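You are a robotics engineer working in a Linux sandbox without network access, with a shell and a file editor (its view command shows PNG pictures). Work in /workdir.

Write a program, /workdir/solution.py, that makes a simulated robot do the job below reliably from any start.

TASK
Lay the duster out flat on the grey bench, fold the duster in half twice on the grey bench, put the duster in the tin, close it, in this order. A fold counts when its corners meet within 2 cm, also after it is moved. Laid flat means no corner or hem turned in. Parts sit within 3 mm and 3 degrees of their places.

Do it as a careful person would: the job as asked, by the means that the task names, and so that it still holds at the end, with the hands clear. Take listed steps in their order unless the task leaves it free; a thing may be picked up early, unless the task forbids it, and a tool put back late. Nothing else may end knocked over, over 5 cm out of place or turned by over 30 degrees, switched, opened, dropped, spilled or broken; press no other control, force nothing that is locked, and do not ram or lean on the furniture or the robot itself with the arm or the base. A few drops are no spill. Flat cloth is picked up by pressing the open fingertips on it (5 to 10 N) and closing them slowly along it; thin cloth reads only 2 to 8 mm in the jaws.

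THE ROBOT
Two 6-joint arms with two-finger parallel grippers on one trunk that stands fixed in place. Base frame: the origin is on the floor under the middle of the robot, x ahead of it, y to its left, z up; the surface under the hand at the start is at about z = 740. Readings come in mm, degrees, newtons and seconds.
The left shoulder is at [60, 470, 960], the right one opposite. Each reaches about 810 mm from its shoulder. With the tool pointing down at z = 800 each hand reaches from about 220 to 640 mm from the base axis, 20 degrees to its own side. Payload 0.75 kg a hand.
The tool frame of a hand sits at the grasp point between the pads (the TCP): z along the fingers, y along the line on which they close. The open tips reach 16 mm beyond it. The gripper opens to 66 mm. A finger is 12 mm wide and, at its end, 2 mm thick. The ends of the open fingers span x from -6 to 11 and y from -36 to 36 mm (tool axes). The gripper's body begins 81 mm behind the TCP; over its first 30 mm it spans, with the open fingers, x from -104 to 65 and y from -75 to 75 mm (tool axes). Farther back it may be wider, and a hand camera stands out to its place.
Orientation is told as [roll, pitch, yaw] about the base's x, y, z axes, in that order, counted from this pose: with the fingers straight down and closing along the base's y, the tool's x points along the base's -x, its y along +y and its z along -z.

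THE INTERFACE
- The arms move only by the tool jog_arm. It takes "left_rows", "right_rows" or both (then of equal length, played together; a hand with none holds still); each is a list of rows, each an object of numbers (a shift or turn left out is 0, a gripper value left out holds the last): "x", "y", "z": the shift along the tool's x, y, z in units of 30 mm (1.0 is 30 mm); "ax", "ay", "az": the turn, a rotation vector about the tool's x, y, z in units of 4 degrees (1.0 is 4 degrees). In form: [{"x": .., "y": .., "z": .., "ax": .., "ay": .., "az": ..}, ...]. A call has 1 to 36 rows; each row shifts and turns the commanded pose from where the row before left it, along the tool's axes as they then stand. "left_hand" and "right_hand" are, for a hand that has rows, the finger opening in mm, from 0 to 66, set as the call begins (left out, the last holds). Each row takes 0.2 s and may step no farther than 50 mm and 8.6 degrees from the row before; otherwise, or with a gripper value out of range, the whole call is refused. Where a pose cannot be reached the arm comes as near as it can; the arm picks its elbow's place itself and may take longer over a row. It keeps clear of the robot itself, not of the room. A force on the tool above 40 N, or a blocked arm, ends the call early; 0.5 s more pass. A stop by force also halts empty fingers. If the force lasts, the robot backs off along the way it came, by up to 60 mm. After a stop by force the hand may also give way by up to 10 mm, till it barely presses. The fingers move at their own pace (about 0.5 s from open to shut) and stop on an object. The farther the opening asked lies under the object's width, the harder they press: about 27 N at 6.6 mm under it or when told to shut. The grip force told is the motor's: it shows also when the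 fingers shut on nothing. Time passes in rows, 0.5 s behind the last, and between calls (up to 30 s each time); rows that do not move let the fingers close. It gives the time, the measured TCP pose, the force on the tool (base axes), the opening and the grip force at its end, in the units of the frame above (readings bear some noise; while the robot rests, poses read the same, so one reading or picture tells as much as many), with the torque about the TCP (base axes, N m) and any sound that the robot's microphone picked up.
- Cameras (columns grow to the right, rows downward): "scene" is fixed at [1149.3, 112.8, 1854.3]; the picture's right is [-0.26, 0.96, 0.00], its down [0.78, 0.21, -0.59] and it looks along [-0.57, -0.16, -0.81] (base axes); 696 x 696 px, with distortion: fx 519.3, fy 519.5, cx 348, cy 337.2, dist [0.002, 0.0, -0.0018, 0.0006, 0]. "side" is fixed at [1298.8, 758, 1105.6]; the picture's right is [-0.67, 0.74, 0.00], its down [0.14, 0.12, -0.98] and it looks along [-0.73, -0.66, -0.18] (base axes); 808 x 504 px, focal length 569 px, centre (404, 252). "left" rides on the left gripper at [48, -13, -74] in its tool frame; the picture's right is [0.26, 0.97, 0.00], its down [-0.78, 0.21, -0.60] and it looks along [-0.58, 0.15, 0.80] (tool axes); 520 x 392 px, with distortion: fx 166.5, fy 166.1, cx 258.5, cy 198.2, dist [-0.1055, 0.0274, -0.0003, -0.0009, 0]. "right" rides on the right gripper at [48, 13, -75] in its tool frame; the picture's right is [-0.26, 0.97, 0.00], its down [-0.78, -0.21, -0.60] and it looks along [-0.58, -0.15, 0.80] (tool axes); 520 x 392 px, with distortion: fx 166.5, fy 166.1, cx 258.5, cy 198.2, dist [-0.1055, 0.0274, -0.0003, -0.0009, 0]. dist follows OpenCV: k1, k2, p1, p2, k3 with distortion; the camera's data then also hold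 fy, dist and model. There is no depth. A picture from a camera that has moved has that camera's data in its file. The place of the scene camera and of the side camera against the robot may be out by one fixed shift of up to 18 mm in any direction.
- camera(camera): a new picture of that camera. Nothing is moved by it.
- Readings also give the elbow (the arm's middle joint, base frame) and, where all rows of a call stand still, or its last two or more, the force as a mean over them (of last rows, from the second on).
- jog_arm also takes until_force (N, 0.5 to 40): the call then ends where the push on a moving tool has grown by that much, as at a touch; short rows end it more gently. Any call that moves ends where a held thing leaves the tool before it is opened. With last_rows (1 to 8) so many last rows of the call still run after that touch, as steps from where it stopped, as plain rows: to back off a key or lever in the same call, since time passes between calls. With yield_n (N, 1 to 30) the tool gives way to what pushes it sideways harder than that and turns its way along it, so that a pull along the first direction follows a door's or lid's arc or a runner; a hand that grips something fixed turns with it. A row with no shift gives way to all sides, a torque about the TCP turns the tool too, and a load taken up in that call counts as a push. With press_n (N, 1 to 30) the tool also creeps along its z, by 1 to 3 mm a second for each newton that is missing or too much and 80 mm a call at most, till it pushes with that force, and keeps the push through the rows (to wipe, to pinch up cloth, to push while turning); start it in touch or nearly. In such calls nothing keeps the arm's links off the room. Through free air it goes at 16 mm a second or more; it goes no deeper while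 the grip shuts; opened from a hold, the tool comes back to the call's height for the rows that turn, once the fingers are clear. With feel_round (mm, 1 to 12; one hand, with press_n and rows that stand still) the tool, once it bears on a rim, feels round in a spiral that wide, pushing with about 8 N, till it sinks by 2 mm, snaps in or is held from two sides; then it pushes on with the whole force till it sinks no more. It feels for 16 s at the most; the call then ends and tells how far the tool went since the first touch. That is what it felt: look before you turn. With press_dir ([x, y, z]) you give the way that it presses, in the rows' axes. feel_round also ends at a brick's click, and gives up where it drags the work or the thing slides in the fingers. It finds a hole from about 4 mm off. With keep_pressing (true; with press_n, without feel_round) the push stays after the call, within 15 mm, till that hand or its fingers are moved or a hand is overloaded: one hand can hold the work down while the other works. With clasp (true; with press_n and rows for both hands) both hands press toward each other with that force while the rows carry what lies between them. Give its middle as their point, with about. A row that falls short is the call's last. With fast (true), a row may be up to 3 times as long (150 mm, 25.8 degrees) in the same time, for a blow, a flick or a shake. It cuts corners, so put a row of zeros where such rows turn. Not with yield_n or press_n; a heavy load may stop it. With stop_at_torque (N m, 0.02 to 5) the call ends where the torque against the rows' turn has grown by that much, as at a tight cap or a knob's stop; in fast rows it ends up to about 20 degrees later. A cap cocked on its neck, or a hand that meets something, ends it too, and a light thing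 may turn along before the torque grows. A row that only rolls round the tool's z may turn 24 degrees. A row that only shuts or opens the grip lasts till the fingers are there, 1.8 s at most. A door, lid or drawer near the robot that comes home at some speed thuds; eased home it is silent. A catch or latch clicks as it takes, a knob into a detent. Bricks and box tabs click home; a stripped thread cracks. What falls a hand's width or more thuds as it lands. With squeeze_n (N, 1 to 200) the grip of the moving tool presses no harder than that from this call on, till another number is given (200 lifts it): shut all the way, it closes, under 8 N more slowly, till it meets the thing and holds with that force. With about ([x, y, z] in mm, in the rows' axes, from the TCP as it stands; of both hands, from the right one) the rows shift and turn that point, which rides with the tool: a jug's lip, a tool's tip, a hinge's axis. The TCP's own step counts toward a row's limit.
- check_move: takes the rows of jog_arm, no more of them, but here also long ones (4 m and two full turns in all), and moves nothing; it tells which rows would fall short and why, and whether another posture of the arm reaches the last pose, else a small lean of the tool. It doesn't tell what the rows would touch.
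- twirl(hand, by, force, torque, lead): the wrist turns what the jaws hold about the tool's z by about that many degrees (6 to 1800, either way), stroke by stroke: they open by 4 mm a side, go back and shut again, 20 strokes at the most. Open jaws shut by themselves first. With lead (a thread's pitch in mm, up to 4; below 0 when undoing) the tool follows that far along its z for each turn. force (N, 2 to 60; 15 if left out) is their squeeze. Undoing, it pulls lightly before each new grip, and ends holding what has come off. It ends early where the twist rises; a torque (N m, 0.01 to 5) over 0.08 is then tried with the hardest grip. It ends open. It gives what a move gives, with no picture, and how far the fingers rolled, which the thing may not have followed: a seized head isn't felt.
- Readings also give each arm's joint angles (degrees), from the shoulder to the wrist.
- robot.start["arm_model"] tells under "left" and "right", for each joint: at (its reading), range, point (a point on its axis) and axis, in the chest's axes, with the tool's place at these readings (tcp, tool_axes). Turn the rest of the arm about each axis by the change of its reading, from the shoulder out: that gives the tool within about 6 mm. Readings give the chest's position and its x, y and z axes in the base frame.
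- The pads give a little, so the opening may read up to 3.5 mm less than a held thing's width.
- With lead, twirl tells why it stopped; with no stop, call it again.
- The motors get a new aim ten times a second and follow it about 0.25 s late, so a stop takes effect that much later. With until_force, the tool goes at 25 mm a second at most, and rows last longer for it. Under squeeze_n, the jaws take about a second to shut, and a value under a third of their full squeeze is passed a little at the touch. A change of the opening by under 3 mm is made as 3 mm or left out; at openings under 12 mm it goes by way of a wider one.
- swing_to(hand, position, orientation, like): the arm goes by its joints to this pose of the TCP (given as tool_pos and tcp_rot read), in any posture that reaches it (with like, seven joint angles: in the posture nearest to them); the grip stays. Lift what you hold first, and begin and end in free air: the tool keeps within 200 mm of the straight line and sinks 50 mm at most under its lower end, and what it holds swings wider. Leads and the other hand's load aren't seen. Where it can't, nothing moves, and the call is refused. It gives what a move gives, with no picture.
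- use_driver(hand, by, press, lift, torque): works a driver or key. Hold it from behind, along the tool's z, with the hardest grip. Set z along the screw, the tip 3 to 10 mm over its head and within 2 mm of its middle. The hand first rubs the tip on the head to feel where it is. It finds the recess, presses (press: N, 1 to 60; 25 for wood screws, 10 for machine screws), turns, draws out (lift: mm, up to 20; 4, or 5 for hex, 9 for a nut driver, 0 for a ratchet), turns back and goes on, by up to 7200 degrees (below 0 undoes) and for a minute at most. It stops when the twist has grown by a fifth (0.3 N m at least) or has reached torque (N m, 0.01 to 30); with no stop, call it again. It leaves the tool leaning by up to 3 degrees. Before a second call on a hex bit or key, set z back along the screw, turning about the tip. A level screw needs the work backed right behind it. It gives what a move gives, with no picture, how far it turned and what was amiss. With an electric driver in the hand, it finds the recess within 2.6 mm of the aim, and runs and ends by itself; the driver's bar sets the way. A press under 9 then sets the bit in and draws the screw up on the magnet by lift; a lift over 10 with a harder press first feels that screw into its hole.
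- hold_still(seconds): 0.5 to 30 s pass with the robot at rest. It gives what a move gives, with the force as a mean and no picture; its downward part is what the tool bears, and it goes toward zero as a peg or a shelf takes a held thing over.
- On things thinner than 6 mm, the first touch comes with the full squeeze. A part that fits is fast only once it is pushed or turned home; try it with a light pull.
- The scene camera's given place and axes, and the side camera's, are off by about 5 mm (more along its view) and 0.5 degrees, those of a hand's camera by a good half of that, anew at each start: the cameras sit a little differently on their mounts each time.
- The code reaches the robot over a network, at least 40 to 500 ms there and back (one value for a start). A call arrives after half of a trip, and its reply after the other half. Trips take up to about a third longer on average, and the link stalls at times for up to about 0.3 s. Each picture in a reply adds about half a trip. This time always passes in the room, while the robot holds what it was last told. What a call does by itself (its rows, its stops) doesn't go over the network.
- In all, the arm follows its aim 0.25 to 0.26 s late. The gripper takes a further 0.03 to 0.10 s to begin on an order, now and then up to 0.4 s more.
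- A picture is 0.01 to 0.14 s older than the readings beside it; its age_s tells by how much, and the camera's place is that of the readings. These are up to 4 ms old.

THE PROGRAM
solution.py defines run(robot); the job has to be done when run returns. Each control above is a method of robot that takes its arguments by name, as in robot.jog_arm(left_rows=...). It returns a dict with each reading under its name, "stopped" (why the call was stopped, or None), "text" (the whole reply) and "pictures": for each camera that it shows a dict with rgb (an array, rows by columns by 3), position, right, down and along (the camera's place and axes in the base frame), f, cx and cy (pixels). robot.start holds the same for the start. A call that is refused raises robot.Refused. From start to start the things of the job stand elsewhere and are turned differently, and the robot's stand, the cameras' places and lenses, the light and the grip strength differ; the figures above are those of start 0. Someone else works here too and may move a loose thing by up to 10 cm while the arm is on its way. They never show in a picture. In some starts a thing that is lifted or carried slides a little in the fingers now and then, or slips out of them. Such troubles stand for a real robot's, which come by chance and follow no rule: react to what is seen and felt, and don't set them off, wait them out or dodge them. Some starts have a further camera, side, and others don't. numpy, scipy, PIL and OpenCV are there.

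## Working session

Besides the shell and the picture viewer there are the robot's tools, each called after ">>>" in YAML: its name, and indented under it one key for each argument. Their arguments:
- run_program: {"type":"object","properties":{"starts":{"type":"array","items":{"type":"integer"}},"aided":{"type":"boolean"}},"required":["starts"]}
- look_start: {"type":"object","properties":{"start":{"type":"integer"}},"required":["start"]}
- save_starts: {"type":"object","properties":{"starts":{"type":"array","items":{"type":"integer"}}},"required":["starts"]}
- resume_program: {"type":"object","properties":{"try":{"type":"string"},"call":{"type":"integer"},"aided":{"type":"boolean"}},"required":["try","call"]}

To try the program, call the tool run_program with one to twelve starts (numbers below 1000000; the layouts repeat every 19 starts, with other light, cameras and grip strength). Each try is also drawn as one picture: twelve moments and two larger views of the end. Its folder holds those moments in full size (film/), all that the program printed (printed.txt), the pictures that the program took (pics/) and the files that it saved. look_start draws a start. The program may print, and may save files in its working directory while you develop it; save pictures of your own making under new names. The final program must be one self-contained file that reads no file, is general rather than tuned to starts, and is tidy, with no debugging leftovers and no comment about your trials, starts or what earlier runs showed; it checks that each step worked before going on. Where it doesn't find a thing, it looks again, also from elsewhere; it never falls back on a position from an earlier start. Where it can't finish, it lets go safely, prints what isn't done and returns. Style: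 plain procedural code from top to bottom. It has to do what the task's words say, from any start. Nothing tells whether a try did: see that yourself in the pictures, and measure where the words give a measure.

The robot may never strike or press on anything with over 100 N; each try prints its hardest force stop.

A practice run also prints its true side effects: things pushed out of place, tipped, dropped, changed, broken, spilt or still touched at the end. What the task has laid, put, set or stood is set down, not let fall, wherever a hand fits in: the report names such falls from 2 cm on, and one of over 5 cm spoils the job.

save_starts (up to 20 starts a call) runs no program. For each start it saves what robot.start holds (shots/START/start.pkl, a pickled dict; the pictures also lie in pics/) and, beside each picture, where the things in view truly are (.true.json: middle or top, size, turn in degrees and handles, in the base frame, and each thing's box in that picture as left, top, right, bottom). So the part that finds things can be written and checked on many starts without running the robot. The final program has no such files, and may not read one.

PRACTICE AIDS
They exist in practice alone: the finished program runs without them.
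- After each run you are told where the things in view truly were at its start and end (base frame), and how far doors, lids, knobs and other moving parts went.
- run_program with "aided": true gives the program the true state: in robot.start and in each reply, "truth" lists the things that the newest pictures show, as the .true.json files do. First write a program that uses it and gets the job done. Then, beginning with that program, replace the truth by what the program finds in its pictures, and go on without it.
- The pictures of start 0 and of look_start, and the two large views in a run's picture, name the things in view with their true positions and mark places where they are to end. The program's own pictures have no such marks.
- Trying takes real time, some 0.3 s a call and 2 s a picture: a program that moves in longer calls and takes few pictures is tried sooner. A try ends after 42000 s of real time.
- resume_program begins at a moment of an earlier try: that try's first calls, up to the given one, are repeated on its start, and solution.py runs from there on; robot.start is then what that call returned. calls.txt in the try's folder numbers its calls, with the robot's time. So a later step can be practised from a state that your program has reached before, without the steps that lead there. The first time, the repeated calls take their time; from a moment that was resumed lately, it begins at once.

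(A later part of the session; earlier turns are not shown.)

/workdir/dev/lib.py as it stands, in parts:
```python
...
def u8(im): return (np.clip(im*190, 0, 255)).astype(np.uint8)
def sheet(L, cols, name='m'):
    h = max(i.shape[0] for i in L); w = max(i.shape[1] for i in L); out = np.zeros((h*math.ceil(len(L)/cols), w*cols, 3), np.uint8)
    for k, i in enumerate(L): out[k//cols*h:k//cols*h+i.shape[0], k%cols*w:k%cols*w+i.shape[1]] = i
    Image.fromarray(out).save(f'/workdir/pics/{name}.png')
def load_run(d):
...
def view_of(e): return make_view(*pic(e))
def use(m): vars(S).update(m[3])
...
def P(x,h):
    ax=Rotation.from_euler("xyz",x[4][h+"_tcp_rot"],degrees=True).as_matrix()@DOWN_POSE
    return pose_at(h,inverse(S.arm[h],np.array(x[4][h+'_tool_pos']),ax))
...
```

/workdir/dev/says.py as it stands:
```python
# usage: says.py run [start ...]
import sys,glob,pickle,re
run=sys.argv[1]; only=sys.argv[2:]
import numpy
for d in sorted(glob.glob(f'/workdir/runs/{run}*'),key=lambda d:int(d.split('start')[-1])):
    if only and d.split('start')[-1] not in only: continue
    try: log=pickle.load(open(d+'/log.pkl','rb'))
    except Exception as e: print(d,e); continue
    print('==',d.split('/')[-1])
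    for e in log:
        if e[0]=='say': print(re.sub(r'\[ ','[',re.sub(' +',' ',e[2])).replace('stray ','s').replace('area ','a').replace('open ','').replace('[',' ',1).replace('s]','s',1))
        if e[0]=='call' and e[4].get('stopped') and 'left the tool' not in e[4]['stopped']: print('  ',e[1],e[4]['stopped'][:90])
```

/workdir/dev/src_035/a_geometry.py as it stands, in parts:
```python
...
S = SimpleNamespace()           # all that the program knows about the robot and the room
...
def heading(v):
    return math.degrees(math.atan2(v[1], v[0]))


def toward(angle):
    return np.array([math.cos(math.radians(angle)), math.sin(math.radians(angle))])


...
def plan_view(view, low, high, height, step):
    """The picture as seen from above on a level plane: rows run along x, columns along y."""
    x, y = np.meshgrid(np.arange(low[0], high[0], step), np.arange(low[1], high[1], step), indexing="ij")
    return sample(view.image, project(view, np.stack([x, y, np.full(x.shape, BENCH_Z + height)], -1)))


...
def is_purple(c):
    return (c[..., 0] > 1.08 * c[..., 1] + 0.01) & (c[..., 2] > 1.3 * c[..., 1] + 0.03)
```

```bash
cd /workdir && for s in 13 16 6 15 8 9; do python3 dev/says.py 037 $s | cut -c1-150 | awk '/^==/{print; f=0} /s[0-9] a(0.9|1)/{f=1} f{print; n++} n>12{exit}'; done; cat dev/strip.py; ls runs/037_start0/pics | sed -n '1,400p' | tr '\n' ' ' | cut -c1-1500
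```

```text
== 037_start13
 93 122s SEE [236 239] s9 a0.98 | 1.0 [241 244 245 248 345 346] top 9
 93 122s smooth 337.3 329.1
 104 138s SEE [238 238] s3 a0.98 | 1.0 [245 246 247 247 345 351] top 5
 130 180s SEE [115 238] s10 a0.48 | 0.52 [4 10 242 244 246 248] top 16
 152 206s gripped 3.1 [3 4 163 163 167 167]
 159 224s SEE [120 111] s7 a0.23 | 0.28 [2 4 4 9 9 12] top 17
 174 245s taken 2.8 [4 6 7 9 10 13]
 184 267s SEE [120 145] s16 a0.30 | 0.28 [3 4 4 6 7 10] top 16
 190 273s SEE [105 127] s6 a0.23 | 0.28 [3 4 4 6 7 10] top 16
 190 273s drag right [289.5 -302.4 744. ]
 204 305s SEE [198 120] s23 a0.40 | 0.44 [7 37 155 156 185 186] top 23
 204 305s pair 0.0 l c1/109 r c0/127
 228 337s taut 168.5
== 037_start16
 108 143s SEE [238 236] s7 a0.97 | 1.0 [241 245 247 248 342 352] top 5
 134 183s SEE [121 238] s13 a0.50 | 0.52 [5 11 238 243 246 251] top 16
 163 216s gripped 2.9 [1 4 162 162 166 166]
 170 232s SEE [118 127] s9 a0.26 | 0.28 [3 6 6 6 12 12] top 13
 184 253s taken 2.7 [3 6 7 7 12 13]
 194 274s SEE [121 148] s12 a0.30 | 0.3 [5 5 6 9 9 13] top 13
 200 280s SEE [57 121] s11 a0.12 | 0.3 [5 5 6 9 9 13] top 13
 200 280s drag right [373.3 -367.1 744. ]
 216 313s SEE [213 100] s39 a0.29 | 0.34 [20 29 161 178 180 195] top 34
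 216 313s pair 180.0 r c0/9 l c3/6
 230 334s taut 125.1
 233 337s lay 230.0 450.9 [50 155 202 210]
 247 351s SEE [165 188] s72 a0.45 | 0.46 [75 147 159 194 209 219] top 45
== 037_start6
 96 128s SEE [232 234] s7 a0.95 | 0.96 [241 243 245 245 341 348] top 9
 111 150s pinch [1.7, 0.0]
 128 178s SEE [124 251] s16 a0.53 | 0.56 [26 49 221 247 248 272] top 20
 134 183s SEE [124 250] s17 a0.53 | 0.56 [26 49 221 247 248 272] top 20
 134 183s pair 180.0 r c1/7 l c0/12
 157 215s taut 230.8
 160 218s lay 230.0 450.9 [1 30 160 208]
 174 234s SEE [203 235] s34 a0.77 | 0.83 [196 208 232 246 297 326] top 24
 174 234s pair 0.0 l c0/9 r c1/3
 189 257s taut 206.6
 192 260s lay 525.0 318.2 [15 16 174 184]
 206 278s SEE [188 230] s33 a0.72 | 0.78 [196 207 217 239 278 327] top 22
 206 278s pair 180.0 r c2/9 l c3/10
== 037_start15
 284 424s SEE [226 231] s9 a0.90 | 0.94 [217 224 240 243 326 328] top 19
 284 424s smooth 341.0 318.1
 296 444s SEE [236 233] s6 a0.95 | 0.97 [230 239 241 244 336 339] top 12
 312 476s SEE [116 239] s10 a0.48 | 0.52 [3 9 240 240 245 245] top 16
 333 506s gripped 2.8 [6 8 155 155 160 160]
== 037_start8
 155 209s SEE [237 239] s3 a0.99 | 1.0 [244 247 247 247 348 349] top 6
 181 254s SEE [115 238] s6 a0.48 | 0.51 [2 3 245 246 247 248] top 8
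 204 282s gripped 2.5 [1 5 196 196 199 199]
 211 300s SEE [150 128] s29 a0.30 | 0.32 [28 40 56 61 78 83] top 26
 217 305s SEE [149 128] s29 a0.30 | 0.32 [28 40 56 61 78 83] top 26
 217 305s pair 0.0 l c2/12 r c3/128
 235 333s taut 63.6
 238 336s lay 525.0 318.2 [36 54 150 164]
 252 356s SEE [115 181] s27 a0.33 | 0.38 [48 77 156 179 196 205] top 46
 252 356s pair 180.0 r c2/15 l c1/9
 270 382s taut 198.8
 273 385s lay 230.0 450.9 [140 151 172 204]
 287 403s SEE [121 230] s18 a0.45 | 0.46 [80 128 160 212 236 263] top 25
== 037_start9
 350 459s SEE [234 241] s9 a0.96 | 1.0 [236 240 242 242 333 346] top 8
 350 459s smooth 340.0 325.5
 367 481s SEE [234 238] s4 a0.97 | 1.0 [242 243 245 245 340 349] top 9
 387 514s SEE [116 240] s4 a0.48 | 0.52 [4 8 240 242 244 246] top 9
# usage: strip.py cols run first last  -> all pictures taken, cropped round the duster
exec(open('/workdir/dev/lib.py').read())
cols=int(sys.argv[1]); L=[]; W=1400//cols
for spec in sys.argv[2:]:
    run,a,b=spec.split(':')[:3]; only=spec.split(':')[3:]; log=load_run(run); use([e for e in log if e[0]=='mark'][0])
    for e in log:
        if e[0]=='call' and e[2]=='camera' and int(a)<=e[1]<=int(b) and (not only or e[3]['camera'] in only):
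            c,p=pic(e); rgb=p['rgb']; m=is_purple(cv2.blur(rgb,(3,3)).astype(np.float32)/180); m=cv2.morphologyEx(m.astype(np.uint8),cv2.MORPH_OPEN,np.ones((3,3)))
            n,lab,stt,cen=cv2.connectedComponentsWithStats(m)
            if c in HANDS or n<2: crop=rgb[40:,30:-30]
            else:
                k=1+stt[1:,4].argmax(); x,y=stt[k,0]+stt[k,2]//2,stt[k,1]+stt[k,3]//2; r=int(max(55,stt[k,2]*0.62,stt[k,3]*0.8)); crop=rgb[max(0,y-r*3//4):y+r*3//4,max(0,x-r):x+r]
            L.append(label(cv2.resize(crop,(W,W*3//4),interpolation=cv2.INTER_CUBIC),f'{run[-7:]} {e[1]} {c}'))
sheet(L,cols)
000_left.json 000_left.png 000_right.json 000_right.png 000_scene.json 000_scene.png 000_side.json 000_side.png 001_scene.json 001_scene.png 002_scene.json 002_scene.png 003_scene.json 003_scene.png 005_left.json 005_left.png 006_right.json 006_right.png 009_left.json 009_left.png 010_right.json 010_right.png 012_left.json 012_left.png 013_right.json 013_right.png 016_left.json 016_left.png 017_right.json 017_right.png 019_left.json 019_left.png 020_right.json 020_right.png 023_left.json 023_left.png 024_right.json 024_right.png 026_scene.json 026_scene.png 027_scene.json 027_scene.png 030_left.json 030_left.png 034_left.json 034_left.png 042_scene.json 042_scene.png 043_scene.json 043_scene.png 045_right.json 045_right.png 046_left.json 046_left.png 089_side.json 089_side.png 090_scene.json 090_scene.png 092_side.json 092_side.png 095_left.json 095_left.png 096_right.json 096_right.png 100_left.json 100_left.png 101_right.json 101_right.png 107_scene.json 107_scene.png 109_left.json 109_left.png 110_right.json 110_right.png 141_side.json 141_side.png 142_scene.json 142_scene.png 144_side.json 144_side.png 147_left.json 147_left.png 148_right.json 148_right.png 152_left.json 152_left.png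 153_right.json 153_right.png 158_scene.json 158_scene.png 166_left.json 166_left.png 167_right.json 167_right.png 171_scene.json 171_scene.png 177_left.json 177_left.png 178_right.json 178_right.png 183_scene.json 183_scene.png 190_left.json 190_left.png 191_right.json 191_right.png 196_scene
```

```bash
cd /workdir && python3 dev/strip.py 3 037_start0:250:260 037_start13:180:190 037_start16:190:200 && cat dev/lib.py
```

```text
import glob, pickle, json, sys, time
from PIL import Image
for f in sorted(glob.glob('/workdir/src/*.py')): exec(compile(open(f).read(), f, 'exec'))
np.set_printoptions(precision=1, suppress=True, linewidth=200)
def load_start(st):
    s = pickle.load(open(f'/workdir/shots/{st}/start.pkl', 'rb'))
    S.arm = {h: load_arm(h, s) for h in HANDS}; S.scene_error = np.zeros(6)
    T = {t['name']: t for t in json.load(open(f'/workdir/shots/{st}/pics/000_scene.true.json'))['things']}
    return s, {'bench': np.r_[T['grey bench']['top'][:2], 0.], 'lid': np.r_[T['blue lid']['centre'][:2], T['blue lid']['yaw']], 'tin': np.r_[T['tin']['centre'][:2], T['tin']['yaw']]}
def diff(a, b): return None if a is None else np.r_[a[:2]-b[:2], wrap(a[2]-b[2], 90)]
def u8(im): return (np.clip(im*190, 0, 255)).astype(np.uint8)
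def sheet(L, cols, name='m'):
    h = max(i.shape[0] for i in L); w = max(i.shape[1] for i in L); out = np.zeros((h*math.ceil(len(L)/cols), w*cols, 3), np.uint8)
    for k, i in enumerate(L): out[k//cols*h:k//cols*h+i.shape[0], k%cols*w:k%cols*w+i.shape[1]] = i
    Image.fromarray(out).save(f'/workdir/pics/{name}.png')
def load_run(d):
    d = f'/workdir/runs/{d}'; log = pickle.load(open(d + '/log.pkl', 'rb'))
    files = sorted(f for f in glob.glob(d + '/pics/*.png') if not f.split('/')[-1].startswith('000_'))
    k = len(files) - sum(len(e[4]['pictures']) for e in log if e[0] == 'call')
    for e in log:
        if e[0] == 'call':
            for c, p in e[4]['pictures'].items():
                p['file'] = files[k] if k < len(files) else None; k += 1
    return log
def pic(e):
    c, p = next(iter(e[4]['pictures'].items())); return c, dict(p, rgb=np.array(Image.open(p['file']).convert('RGB')))
def view_of(e): return make_view(*pic(e))
def use(m): vars(S).update(m[3])
def label(im, t, y=14):
    im = np.ascontiguousarray(im); cv2.putText(im, t, (3, y), 0, 0.45, (255, 0, 0), 1); return im
def P(x,h):
    ax=Rotation.from_euler("xyz",x[4][h+"_tcp_rot"],degrees=True).as_matrix()@DOWN_POSE
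    return pose_at(h,inverse(S.arm[h],np.array(x[4][h+'_tool_pos']),ax))
def trace(run,a,b,hands=HANDS):
    log=load_run(run); use([e for e in log if e[0]=='mark'][0])
    for e in log:
        if e[0]=='call' and a<=e[1]<=b:
            if e[2]=='camera':
                d=[t for t in e[4].get('truth') or [] if t['name']=='duster']
                print(e[1],'cam',e[3]['camera'],np.array(d[0]['own_corners']).astype(int).tolist() if d else '')
            else:
                print(e[1],f"{e[4]['time']:.0f}s",*[f"{h[0]} {P(e,h)[0]-[0,0,740]} yaw{heading(-P(e,h)[1][:,0]):.0f} z{P(e,h)[1][:2,2]*57} F{e[4][h+'_wrist_force'][2]:.0f} g{e[4][h+'_finger_gap']}" for h in hands], e[4]['stopped'] or '', [l for l in e[4]['text'].split('\n') if ':' not in l or 'row' in l] or '')
```

View /workdir/pics/m.png

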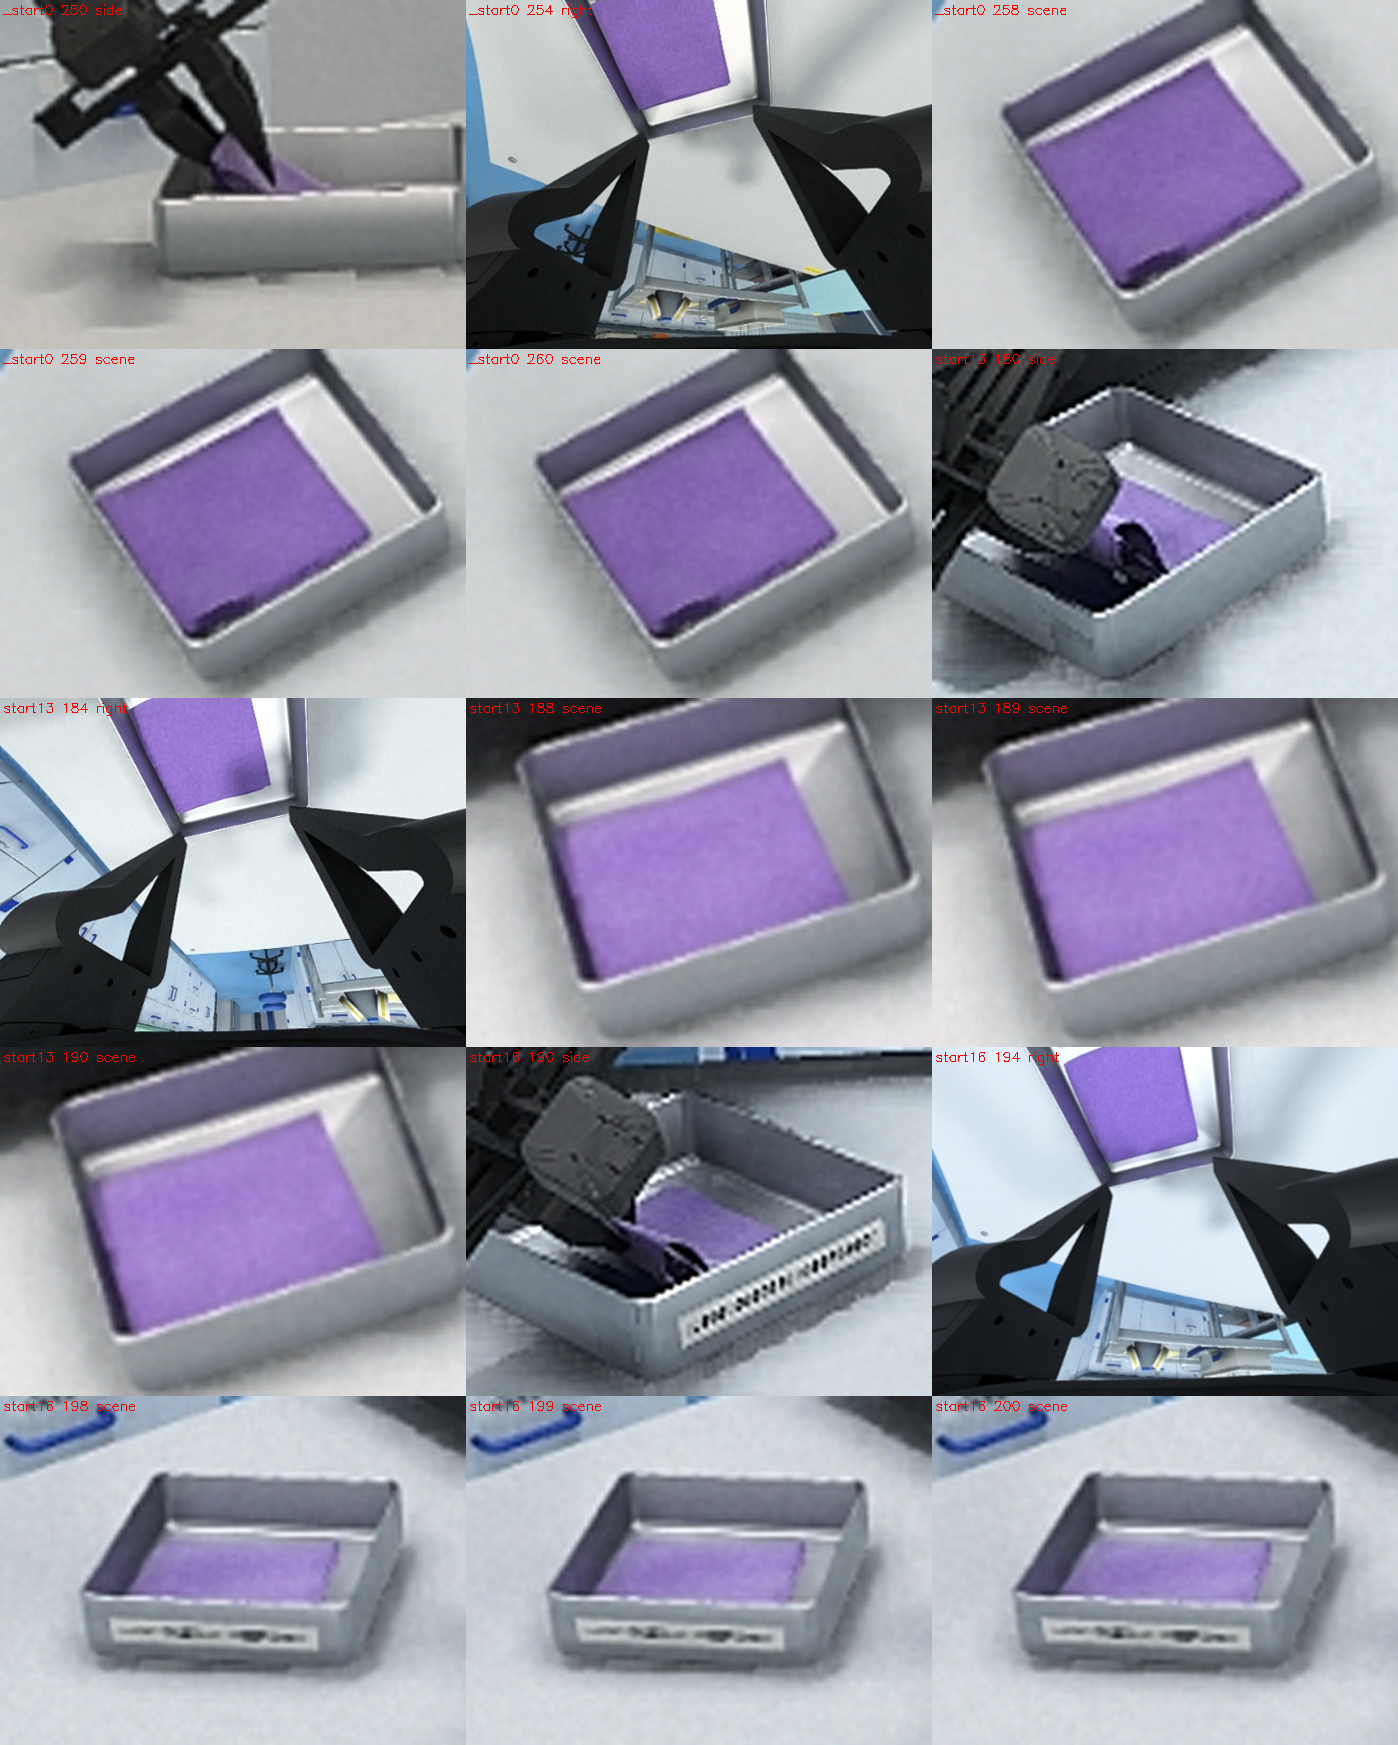

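```bash
cd /workdir && cat src/b_things.py | sed -n 1,75p; cat > /tmp/a.py <<'E'
exec(open('/workdir/dev/lib.py').read())
L=[]
for run,n in (('037_start0',254),('037_start13',184),('037_start16',194)):
    log=load_run(run); m=[e for e in log if e[0]=='mark' and e[1]==n][0]; use(m)
    e=[e for e in log if e[0]=='call' and e[1]==n][0]; v=view_of(e); tin=S.things['tin']
    T=m[4]; print(run,'tin',tin,T['tin']['centre'],T['tin']['yaw'])
    c=np.array(T['tin']['centre'][:2]); ax=np.array([toward(tin[2]),toward(tin[2]+90)])
    print(' duster mid',(np.array(T['duster']['centre'][:2])-c)@ax.T,' corners',(np.array(T['duster']['own_corners'])[:,:2]-c)@ax.T, 'yaw', heading(-P(e,'right')[1][:,0]) if 'right_tcp_rot' in e[4] else None)
    plan=plan_view(v,tin[:2]-130,tin[:2]+130,8,1.0)
    sat=(np.minimum(plan[...,0],plan[...,2])-plan[...,1])/(plan.max(-1)+1e-3); sat2=(plan[...,2]-plan[...,1])/(plan.max(-1)+1e-3)
    L+= [cv2.resize(x,None,fx=1.7,fy=1.7) for x in (u8(plan),np.repeat(u8(is_purple(plan)*1.)[...,None],3,2),cv2.applyColorMap(np.clip(sat2*400,0,255).astype(np.uint8),cv2.COLORMAP_JET)[...,::-1])]
sheet(L,3)
E
python3 /tmp/a.py
```

```text
# ---------------------------------------------------------------- finding the bench, the lid and the tin

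def square_corners(thing, half):
    a, b = half * toward(thing[2]), half * toward(thing[2] + 90)
    return thing[:2] + np.array([a + b, b - a, -a - b, a - b])


def bench_limits(margin=0.0):
    reach = np.array(BENCH_HALF) - margin
    return S.things["bench"][:2] - reach, S.things["bench"][:2] + reach


def find_bench(view):
    """The bench's (x, y, yaw): the place where grey lies inside its outline and none outside."""
    step, low = 4.0, np.array([0.0, -900.0])
    plan = plan_view(view, low, (1100.0, 900.0), 0.0, step)
    other = is_blue(plan) | (is_dark(plan) & (plan.max(-1) > 0))
    evidence = is_grey(plan, 0.7).astype(np.float32) - other
    inside = np.full([int(2 * half / step) - 10 for half in BENCH_HALF], 0.03, np.float32)
    shape = np.pad(np.pad(inside, 5, constant_values=1), 5, constant_values=-1)
    match = cv2.matchTemplate(evidence.astype(np.float32), shape, cv2.TM_CCORR)
    best = np.array(np.unravel_index(match.argmax(), match.shape))
    return np.r_[low + step * (best + (np.array(shape.shape) - 1) / 2), 0.0]


def match_polygons(evidence, polygons, step):
    """For each place, the mean evidence inside the polygons (mm round it) less that in a band round them."""
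    radius = int(190 / step)
    mask = np.zeros((2 * radius + 1,) * 2, np.uint8)
    for polygon in polygons:
        cv2.fillPoly(mask, [np.round((polygon[:, ::-1] / step + radius) * 16).astype(np.int32)], 1, shift=4)
    band = cv2.dilate(mask, np.ones((7, 7), np.uint8)) - mask
    shape = (mask / mask.sum() - band / band.sum()).astype(np.float32)
    return cv2.matchTemplate(np.pad(evidence.astype(np.float32), radius), shape, cv2.TM_CCORR)


def best_square(match_at, low, step):
    """Score and (x, y, yaw) of the best match over all turns of a square."""
    best = -np.inf, None
    for yaw in np.arange(-45.0, 45.0, 3.0):
        match = match_at(yaw)
        if match.max() > best[0]:
            best = match.max(), np.r_[low + step * np.array(np.unravel_index(match.argmax(), match.shape)), yaw]
    return best


def find_lid(view, height=LID_TOP):
    low, high = bench_limits(5.0)
    blue = is_blue(plan_view(view, low, high, height, 3.0))
    score, lid = best_square(
        lambda yaw: match_polygons(blue, [square_corners(np.array([0, 0, yaw]), LID_HALF)], 3.0), low, 3.0)
    return lid if score > 0.5 else None


def find_tin(view):
    """Looks for the tin's sharp rim and its four walls, which are darker than the bench."""
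    low, high = bench_limits(5.0)
    plan = plan_view(view, low, high, TIN_HEIGHT, 3.0)
    light = plan.mean(-1)
    other = cv2.dilate((is_blue(plan) | is_purple(plan) | (plan.max(-1) < 0.27)).astype(np.uint8), np.ones((3, 3)))
    shade = np.clip(1 - light / cv2.dilate(cv2.blur(light, (3, 3)), np.ones((25, 25))).clip(0.5), 0, 0.5)
    sharp = np.clip(cv2.morphologyEx(light, cv2.MORPH_GRADIENT, np.ones((3, 3))), 0, 0.25)
    shade, sharp = np.where(other, 0.05, shade), np.where(other, 0.03, sharp)
    score, tin = 0.0, (low + high) / 2
    for _ in range(2):
        lean = (view.place[:2] - tin[:2]) * TIN_HEIGHT / (view.place[2] - BENCH_Z)

        def match_at(yaw):
            rim = square_corners(np.array([0, 0, yaw]), TIN_INSIDE + 2)
            edges = [rim[[i - 1, i]] for i in range(4)]
            walls = [np.vstack([edge, edge[::-1] + lean]) for edge in edges]
            return match_polygons(shade, walls, 3.0) + 2 * match_polygons(sharp, edges, 3.0)

        score, tin = best_square(match_at, low, 3.0)
037_start0 tin [ 496.  -422.6  -38.5] [503.0, -424.0, 762.0] 52.0
 duster mid [13.6 -5.8]  corners [[-42.8  49. ]
 [-47.   49.5]
 [-43.9  52. ]
 [-36.2  50.4]] yaw None
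037_start13 tin [ 270.9 -331.6    2.9] [280.0, -332.0, 762.0] -177.0
 duster mid [  2.3 -13.1]  corners [[55.7 50.2]
 [55.4 46.2]
 [58.2 41.1]
 [56.3 43.2]] yaw None
037_start16 tin [ 405.8 -375.3   42.8] [399.0, -377.0, 762.0] 132.0
 duster mid [  6.1 -11.1]  corners [[61.4 42.6]
 [59.6 51.1]
 [64.  48.4]
 [63.6 39.2]] yaw None
```

View /workdir/pics/m.png

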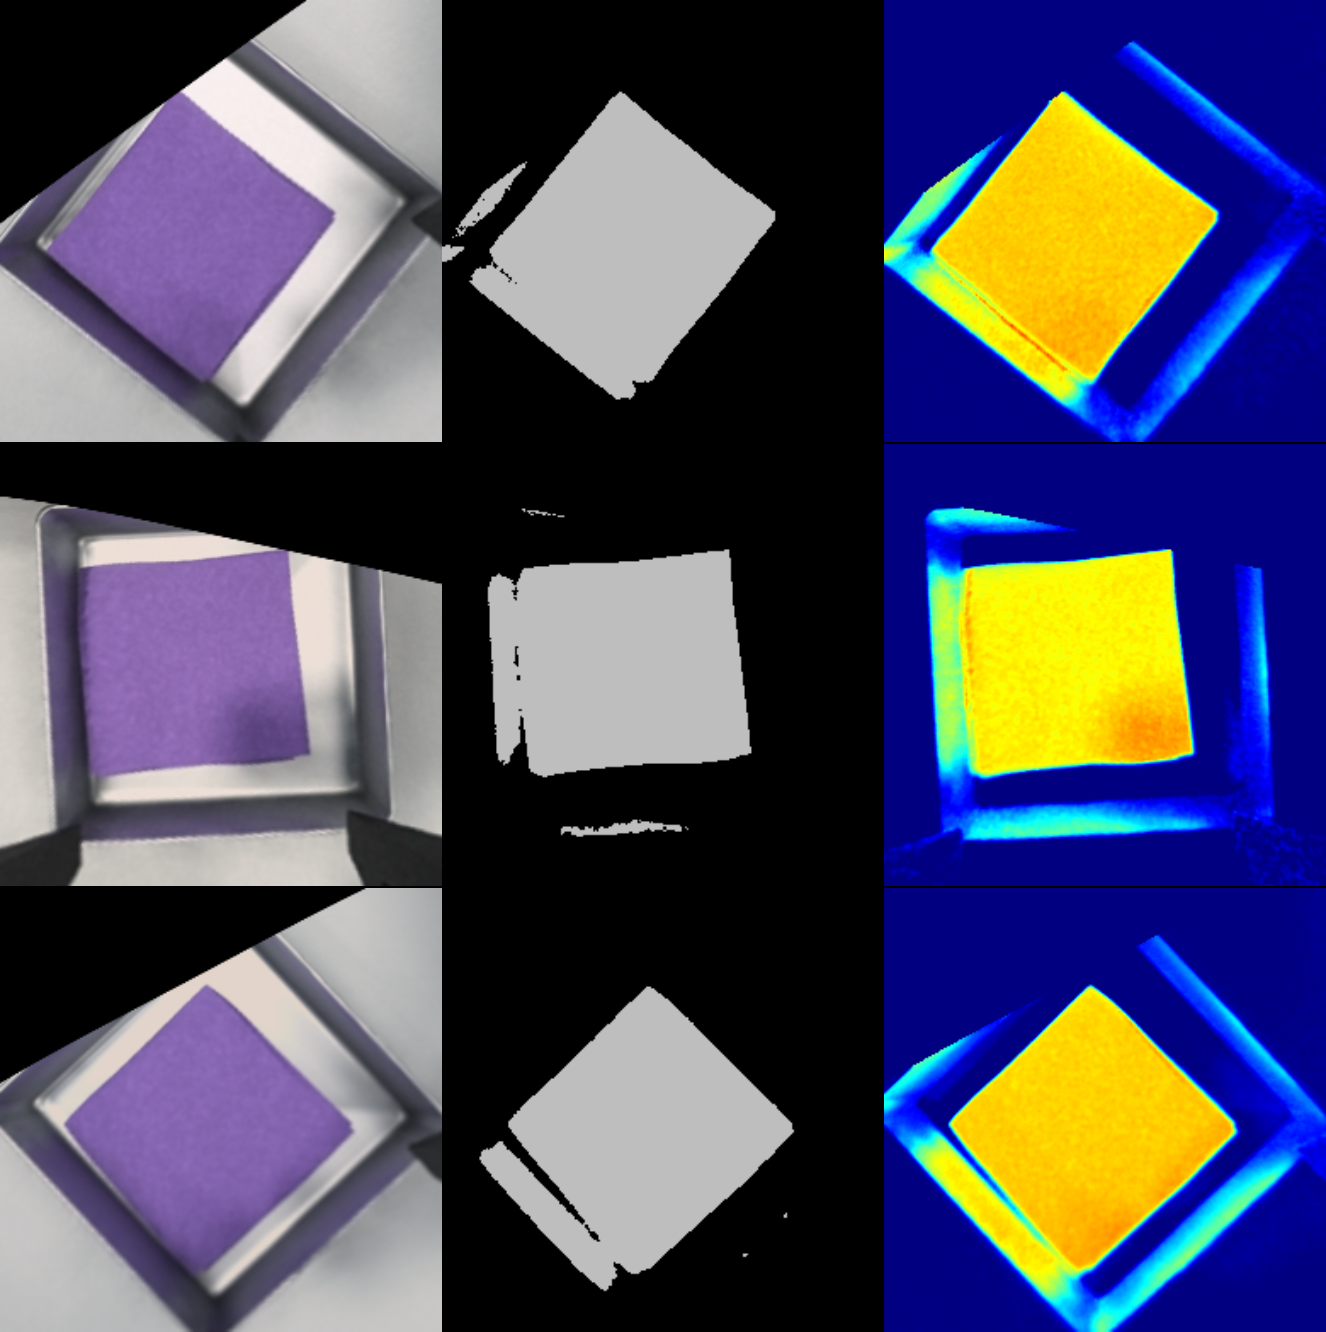

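```bash
cd /workdir && python3 dev/sees.py 8 037_start1 037_start12 037_start5 037_start4 && python3 dev/says.py 037 1 12 5 | grep -v "lay \|calib\|lid" | cut -c1-110
```

```text
== 037_start1
 37 50s SEE [115 259] s77 a0.36 | 0.33 [49 121 134 165 179 281] top 56
 37 50s pair 180.0 r c2/3 l c0/5
 62 86s taut 316.5
 79 107s SEE [68 296] s35 a0.30 | 0.38 [55 110 164 185 226 307] top 35
 79 107s pair 180.0 r c2/4 l c0/2
 93 129s pinch [0.0, 1.6]
 103 142s pinch [0.0]
 107 150s SEE [69 290] s30 a0.30 | 0.37 [57 107 163 180 224 306] top 32
 107 150s pair 0.0 l c0/85 r c3/60
 124 176s taut 236.0
 141 203s SEE [94 297] s59 a0.32 | 0.33 [9 134 142 162 165 283] top 34
 141 203s pair 180.0 r c2/14 l c0/28
 152 220s pinch [2.2, 0.0]
 167 242s taut 285.9
 184 264s SEE [106 296] s79 a0.32 | 0.38 [90 136 166 168 186 302] top 32
 184 264s pair 180.0 r c2/16 l c3/1
 210 306s taut 207.0
 227 330s SEE [220 225] s32 a0.79 | 0.81 [171 202 233 239 286 308] top 34
 227 330s pair 0.0 l c0/4 r c1/3
 246 360s taut 212.9
 263 383s SEE [199 224] s20 a0.76 | 0.79 [184 209 234 245 288 330] top 23
 263 383s pair 180.0 r c2/5 l c3/3
 279 410s taut 211.6
 296 433s SEE [191 235] s21 a0.76 | 0.77 [167 210 239 246 301 312] top 30
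 296 433s pair 0.0 l c0/5 r c1/6
 311 459s taut 212.1
 328 482s SEE [202 233] s47 a0.72 | 0.74 [163 212 231 245 275 326] top 39
 328 482s pair 180.0 r c2/3 l c3/5
 352 518s taut 223.5
== 037_start5
 32 44s SEE [120 255] s46 a0.46 | 0.31 [64 104 139 177 178 281] top 52
 32 44s pair 180.0 r c2/10 l c0/10
 55 79s taut 306.3
 72 100s SEE [46 305] s14 a0.24 | 0.33 [55 144 145 198 199 337] top 30
 72 100s pair 0.0 l c0/8 r c3/48
 94 133s taut 288.7
 111 155s SEE [130 310] s83 a0.43 | 0.51 [85 166 180 198 200 345] top 25
 111 155s pair 180.0 r c2/8 l c3/10
 131 187s taut 191.7
 148 209s SEE [218 228] s31 a0.80 | 0.87 [209 233 233 234 301 340] top 28
 148 209s smooth 299.5 331.9
 164 234s SEE [229 236] s9 a0.94 | 1.0 [243 245 246 247 344 349] top 5
 164 234s smooth 328.9 327.3
 176 251s SEE [223 231] s9 a0.90 | 0.96 [240 242 243 246 335 352] top 11
 176 251s smooth 315.5 337.2
 188 269s SEE [229 236] s11 a0.94 | 1.0 [243 245 246 247 345 349] top 7
 188 269s pair 180.0 r c2/13 l c3/11
 210 304s taut 207.7
 227 327s SEE [153 238] s9 a0.64 | 0.7 [164 165 245 248 296 297] top 7
 227 327s pair 180.0 r c2/12 l c3/10
 242 349s pinch [0.0, 2.8]
 252 366s taut 213.6
 269 387s SEE [179 236] s46 a0.64 | 0.68 [111 204 241 242 275 293] top 29
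 269 387s pair 180.0 r c2/8 l c3/12
 284 412s taut 212.6
 301 433s SEE [182 245] s53 a0.66 | 0.7 [119 215 240 248 275 308] top 28
 301 433s pair 180.0 r c2/12 l c3/10
 324 469s taut 207.3
 341 492s SEE [146 214] s30 a0.54 | 0.62 [151 152 222 240 276 276] top 35
 341 492s pair 180.0 r c2/13 l c3/8
 359 520s taut 216.0
== 037_start12
 39 52s SEE [247 131] s56 a0.44 | 0.43 [113 115 118 158 187 264] top 43
 39 52s pair 180.0 r c3/10 l c0/8
 55 77s taut 201.8
 72 98s SEE [160 216] s27 a0.56 | 0.59 [116 163 235 241 273 277] top 33
 72 98s pair 0.0 l c1/13 r c2/7
 92 128s taut 201.5
 109 150s SEE [179 248] s53 a0.66 | 0.68 [141 176 215 222 227 323] top 31
 109 150s pair 0.0 l c1/43 r c2/11
 125 176s taut 207.2
 142 198s SEE [143 235] s31 a0.52 | 0.53 [114 162 202 208 210 280] top 36
 142 198s pair 180.0 r c3/8 l c0/12
 166 230s pinch [1.9, 0.0]
 180 251s taut 190.6
 197 270s SEE [226 224] s69 a0.68 | 0.7 [178 198 209 242 246 327] top 39
 197 270s pair 0.0 l c2/7 r c3/9
 219 302s taut 198.6
 236 324s SEE [230 201] s45 a0.74 | 0.78 [118 177 210 230 243 276] top 32
 236 324s pair 0.0 l c1/11 r c2/14
 266 363s taut 174.4
 283 386s SEE [192 229] s38 a0.72 | 0.71 [196 203 210 244 284 316] top 36
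 283 386s pair 180.0 r c3/7 l c0/14
 301 414s taut 214.9
 318 436s SEE [160 238] s12 a0.66 | 0.69 [162 164 243 244 289 298] top 28
 318 436s pair 0.0 l c1/12 r c2/6
 335 463s taut 216.6
 352 486s SEE [186 233] s28 a0.71 | 0.74 [179 191 230 244 282 319] top 29
 352 486s pair 180.0 r c3/7 l c0/10
 369 512s taut 217.1
```

View /workdir/pics/m.png

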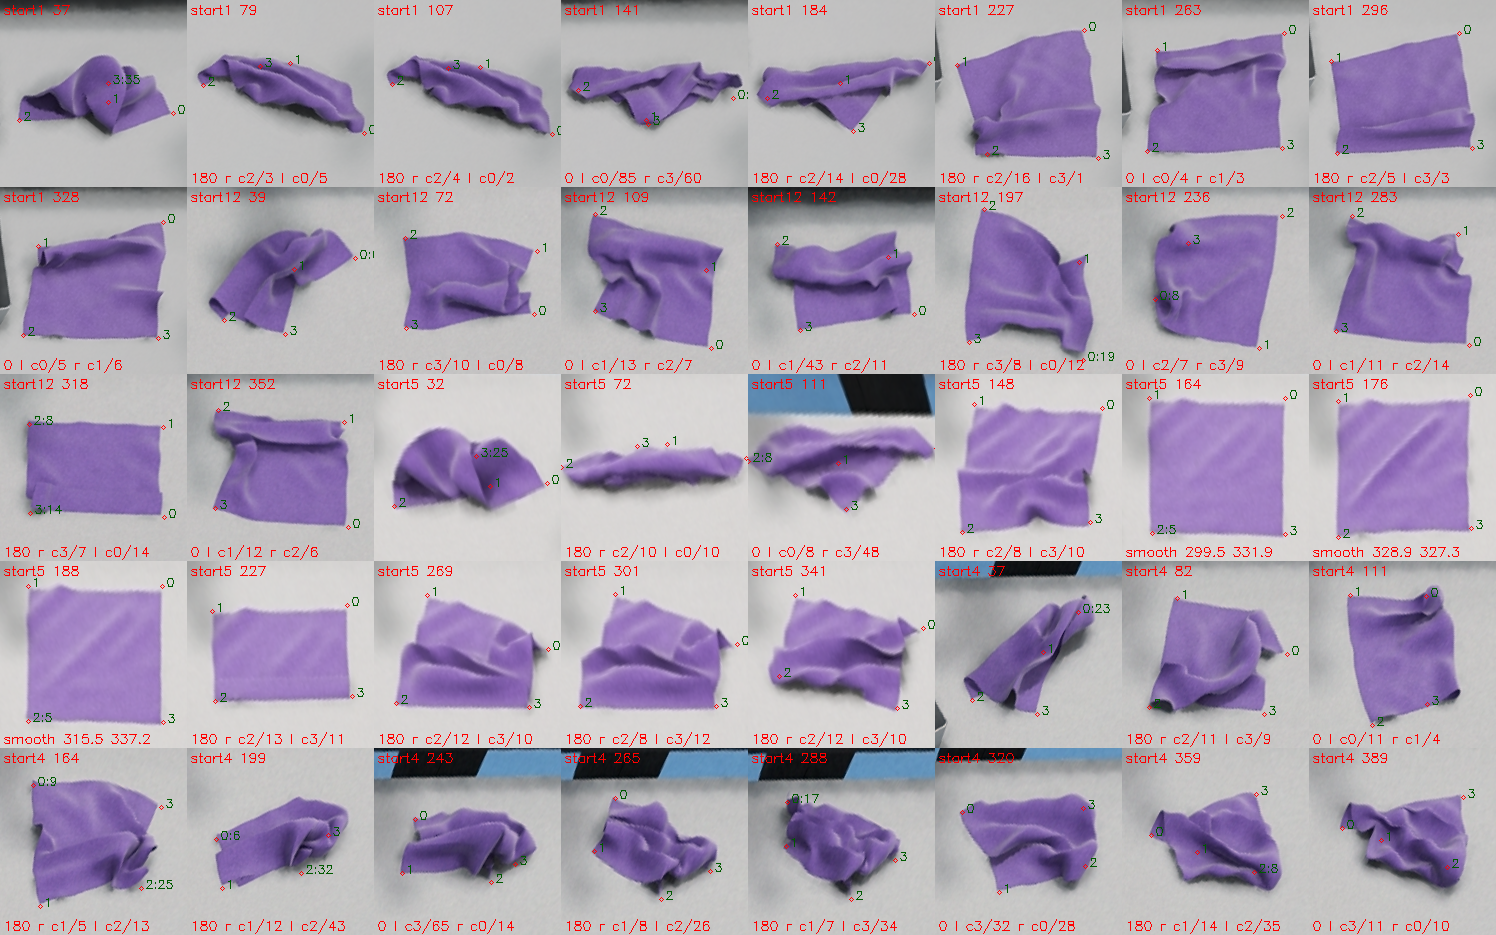

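```bash
cd /workdir && python3 dev/strip.py 6 037_start1:212:227 037_start1:281:296 037_start5:212:227 037_start5:254:269 037_start12:303:318 037_start13:60:82; grep -n "def is_purple" -A8 src/a_geometry.py; grep -n "def plan_view" -B22 -A22 src/a_geometry.py
```

```text
266:def is_purple(c):
267-    return (c[..., 0] > 1.08 * c[..., 1] + 0.01) & (c[..., 2] > 1.3 * c[..., 1] + 0.03)
268-
226-        view.rates = np.vstack([rates[:3] + np.radians(np.cross(rates[3:].T, view.place - tcp)).T, rates[3:]])
227-    else:
228-        view.place = view.told[0] + S.scene_error[:3]
229-        view.axes = turn(S.scene_error[3:]) @ view.told[1]
230-
231-
232-def project(view, points):
233-    local = (np.asarray(points, float) - view.place) @ view.axes
234-    depth = np.maximum(local[..., 2], 1e-3)
235-    x, y = np.clip(local[..., 0] / depth, -4, 4), np.clip(local[..., 1] / depth, -4, 4)
236-    k1, k2, p1, p2, k3 = view.dist
237-    r2 = x * x + y * y
238-    gain = 1 + r2 * (k1 + r2 * (k2 + r2 * k3))
239-    bent = [x * gain + 2 * p1 * x * y + p2 * (r2 + 2 * x * x), y * gain + 2 * p2 * x * y + p1 * (r2 + 2 * y * y)]
240-    return np.stack(bent, -1) * view.focal + view.middle
241-
242-
243-def sample(image, pixels):
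244-    pixels = pixels.astype(np.float32)
245-    return cv2.remap(image, pixels[..., 0], pixels[..., 1], cv2.INTER_LINEAR)
246-
247-
248:def plan_view(view, low, high, height, step):
249-    """The picture as seen from above on a level plane: rows run along x, columns along y."""
250-    x, y = np.meshgrid(np.arange(low[0], high[0], step), np.arange(low[1], high[1], step), indexing="ij")
251-    return sample(view.image, project(view, np.stack([x, y, np.full(x.shape, BENCH_Z + height)], -1)))
252-
253-
254-def is_grey(c, least=0.55):
255-    return (c.min(-1) > least) & (c.max(-1) < 1.25 * c.min(-1))
256-
257-
258-def is_blue(c):
259-    return (c[..., 2] > 1.5 * c[..., 0]) & (c[..., 1] > 1.12 * c[..., 0]) & (c[..., 2] > 0.3)
260-
261-
262-def is_dark(c):
263-    return c.max(-1) < 0.36
264-
265-
266-def is_purple(c):
267-    return (c[..., 0] > 1.08 * c[..., 1] + 0.01) & (c[..., 2] > 1.3 * c[..., 1] + 0.03)
268-
```

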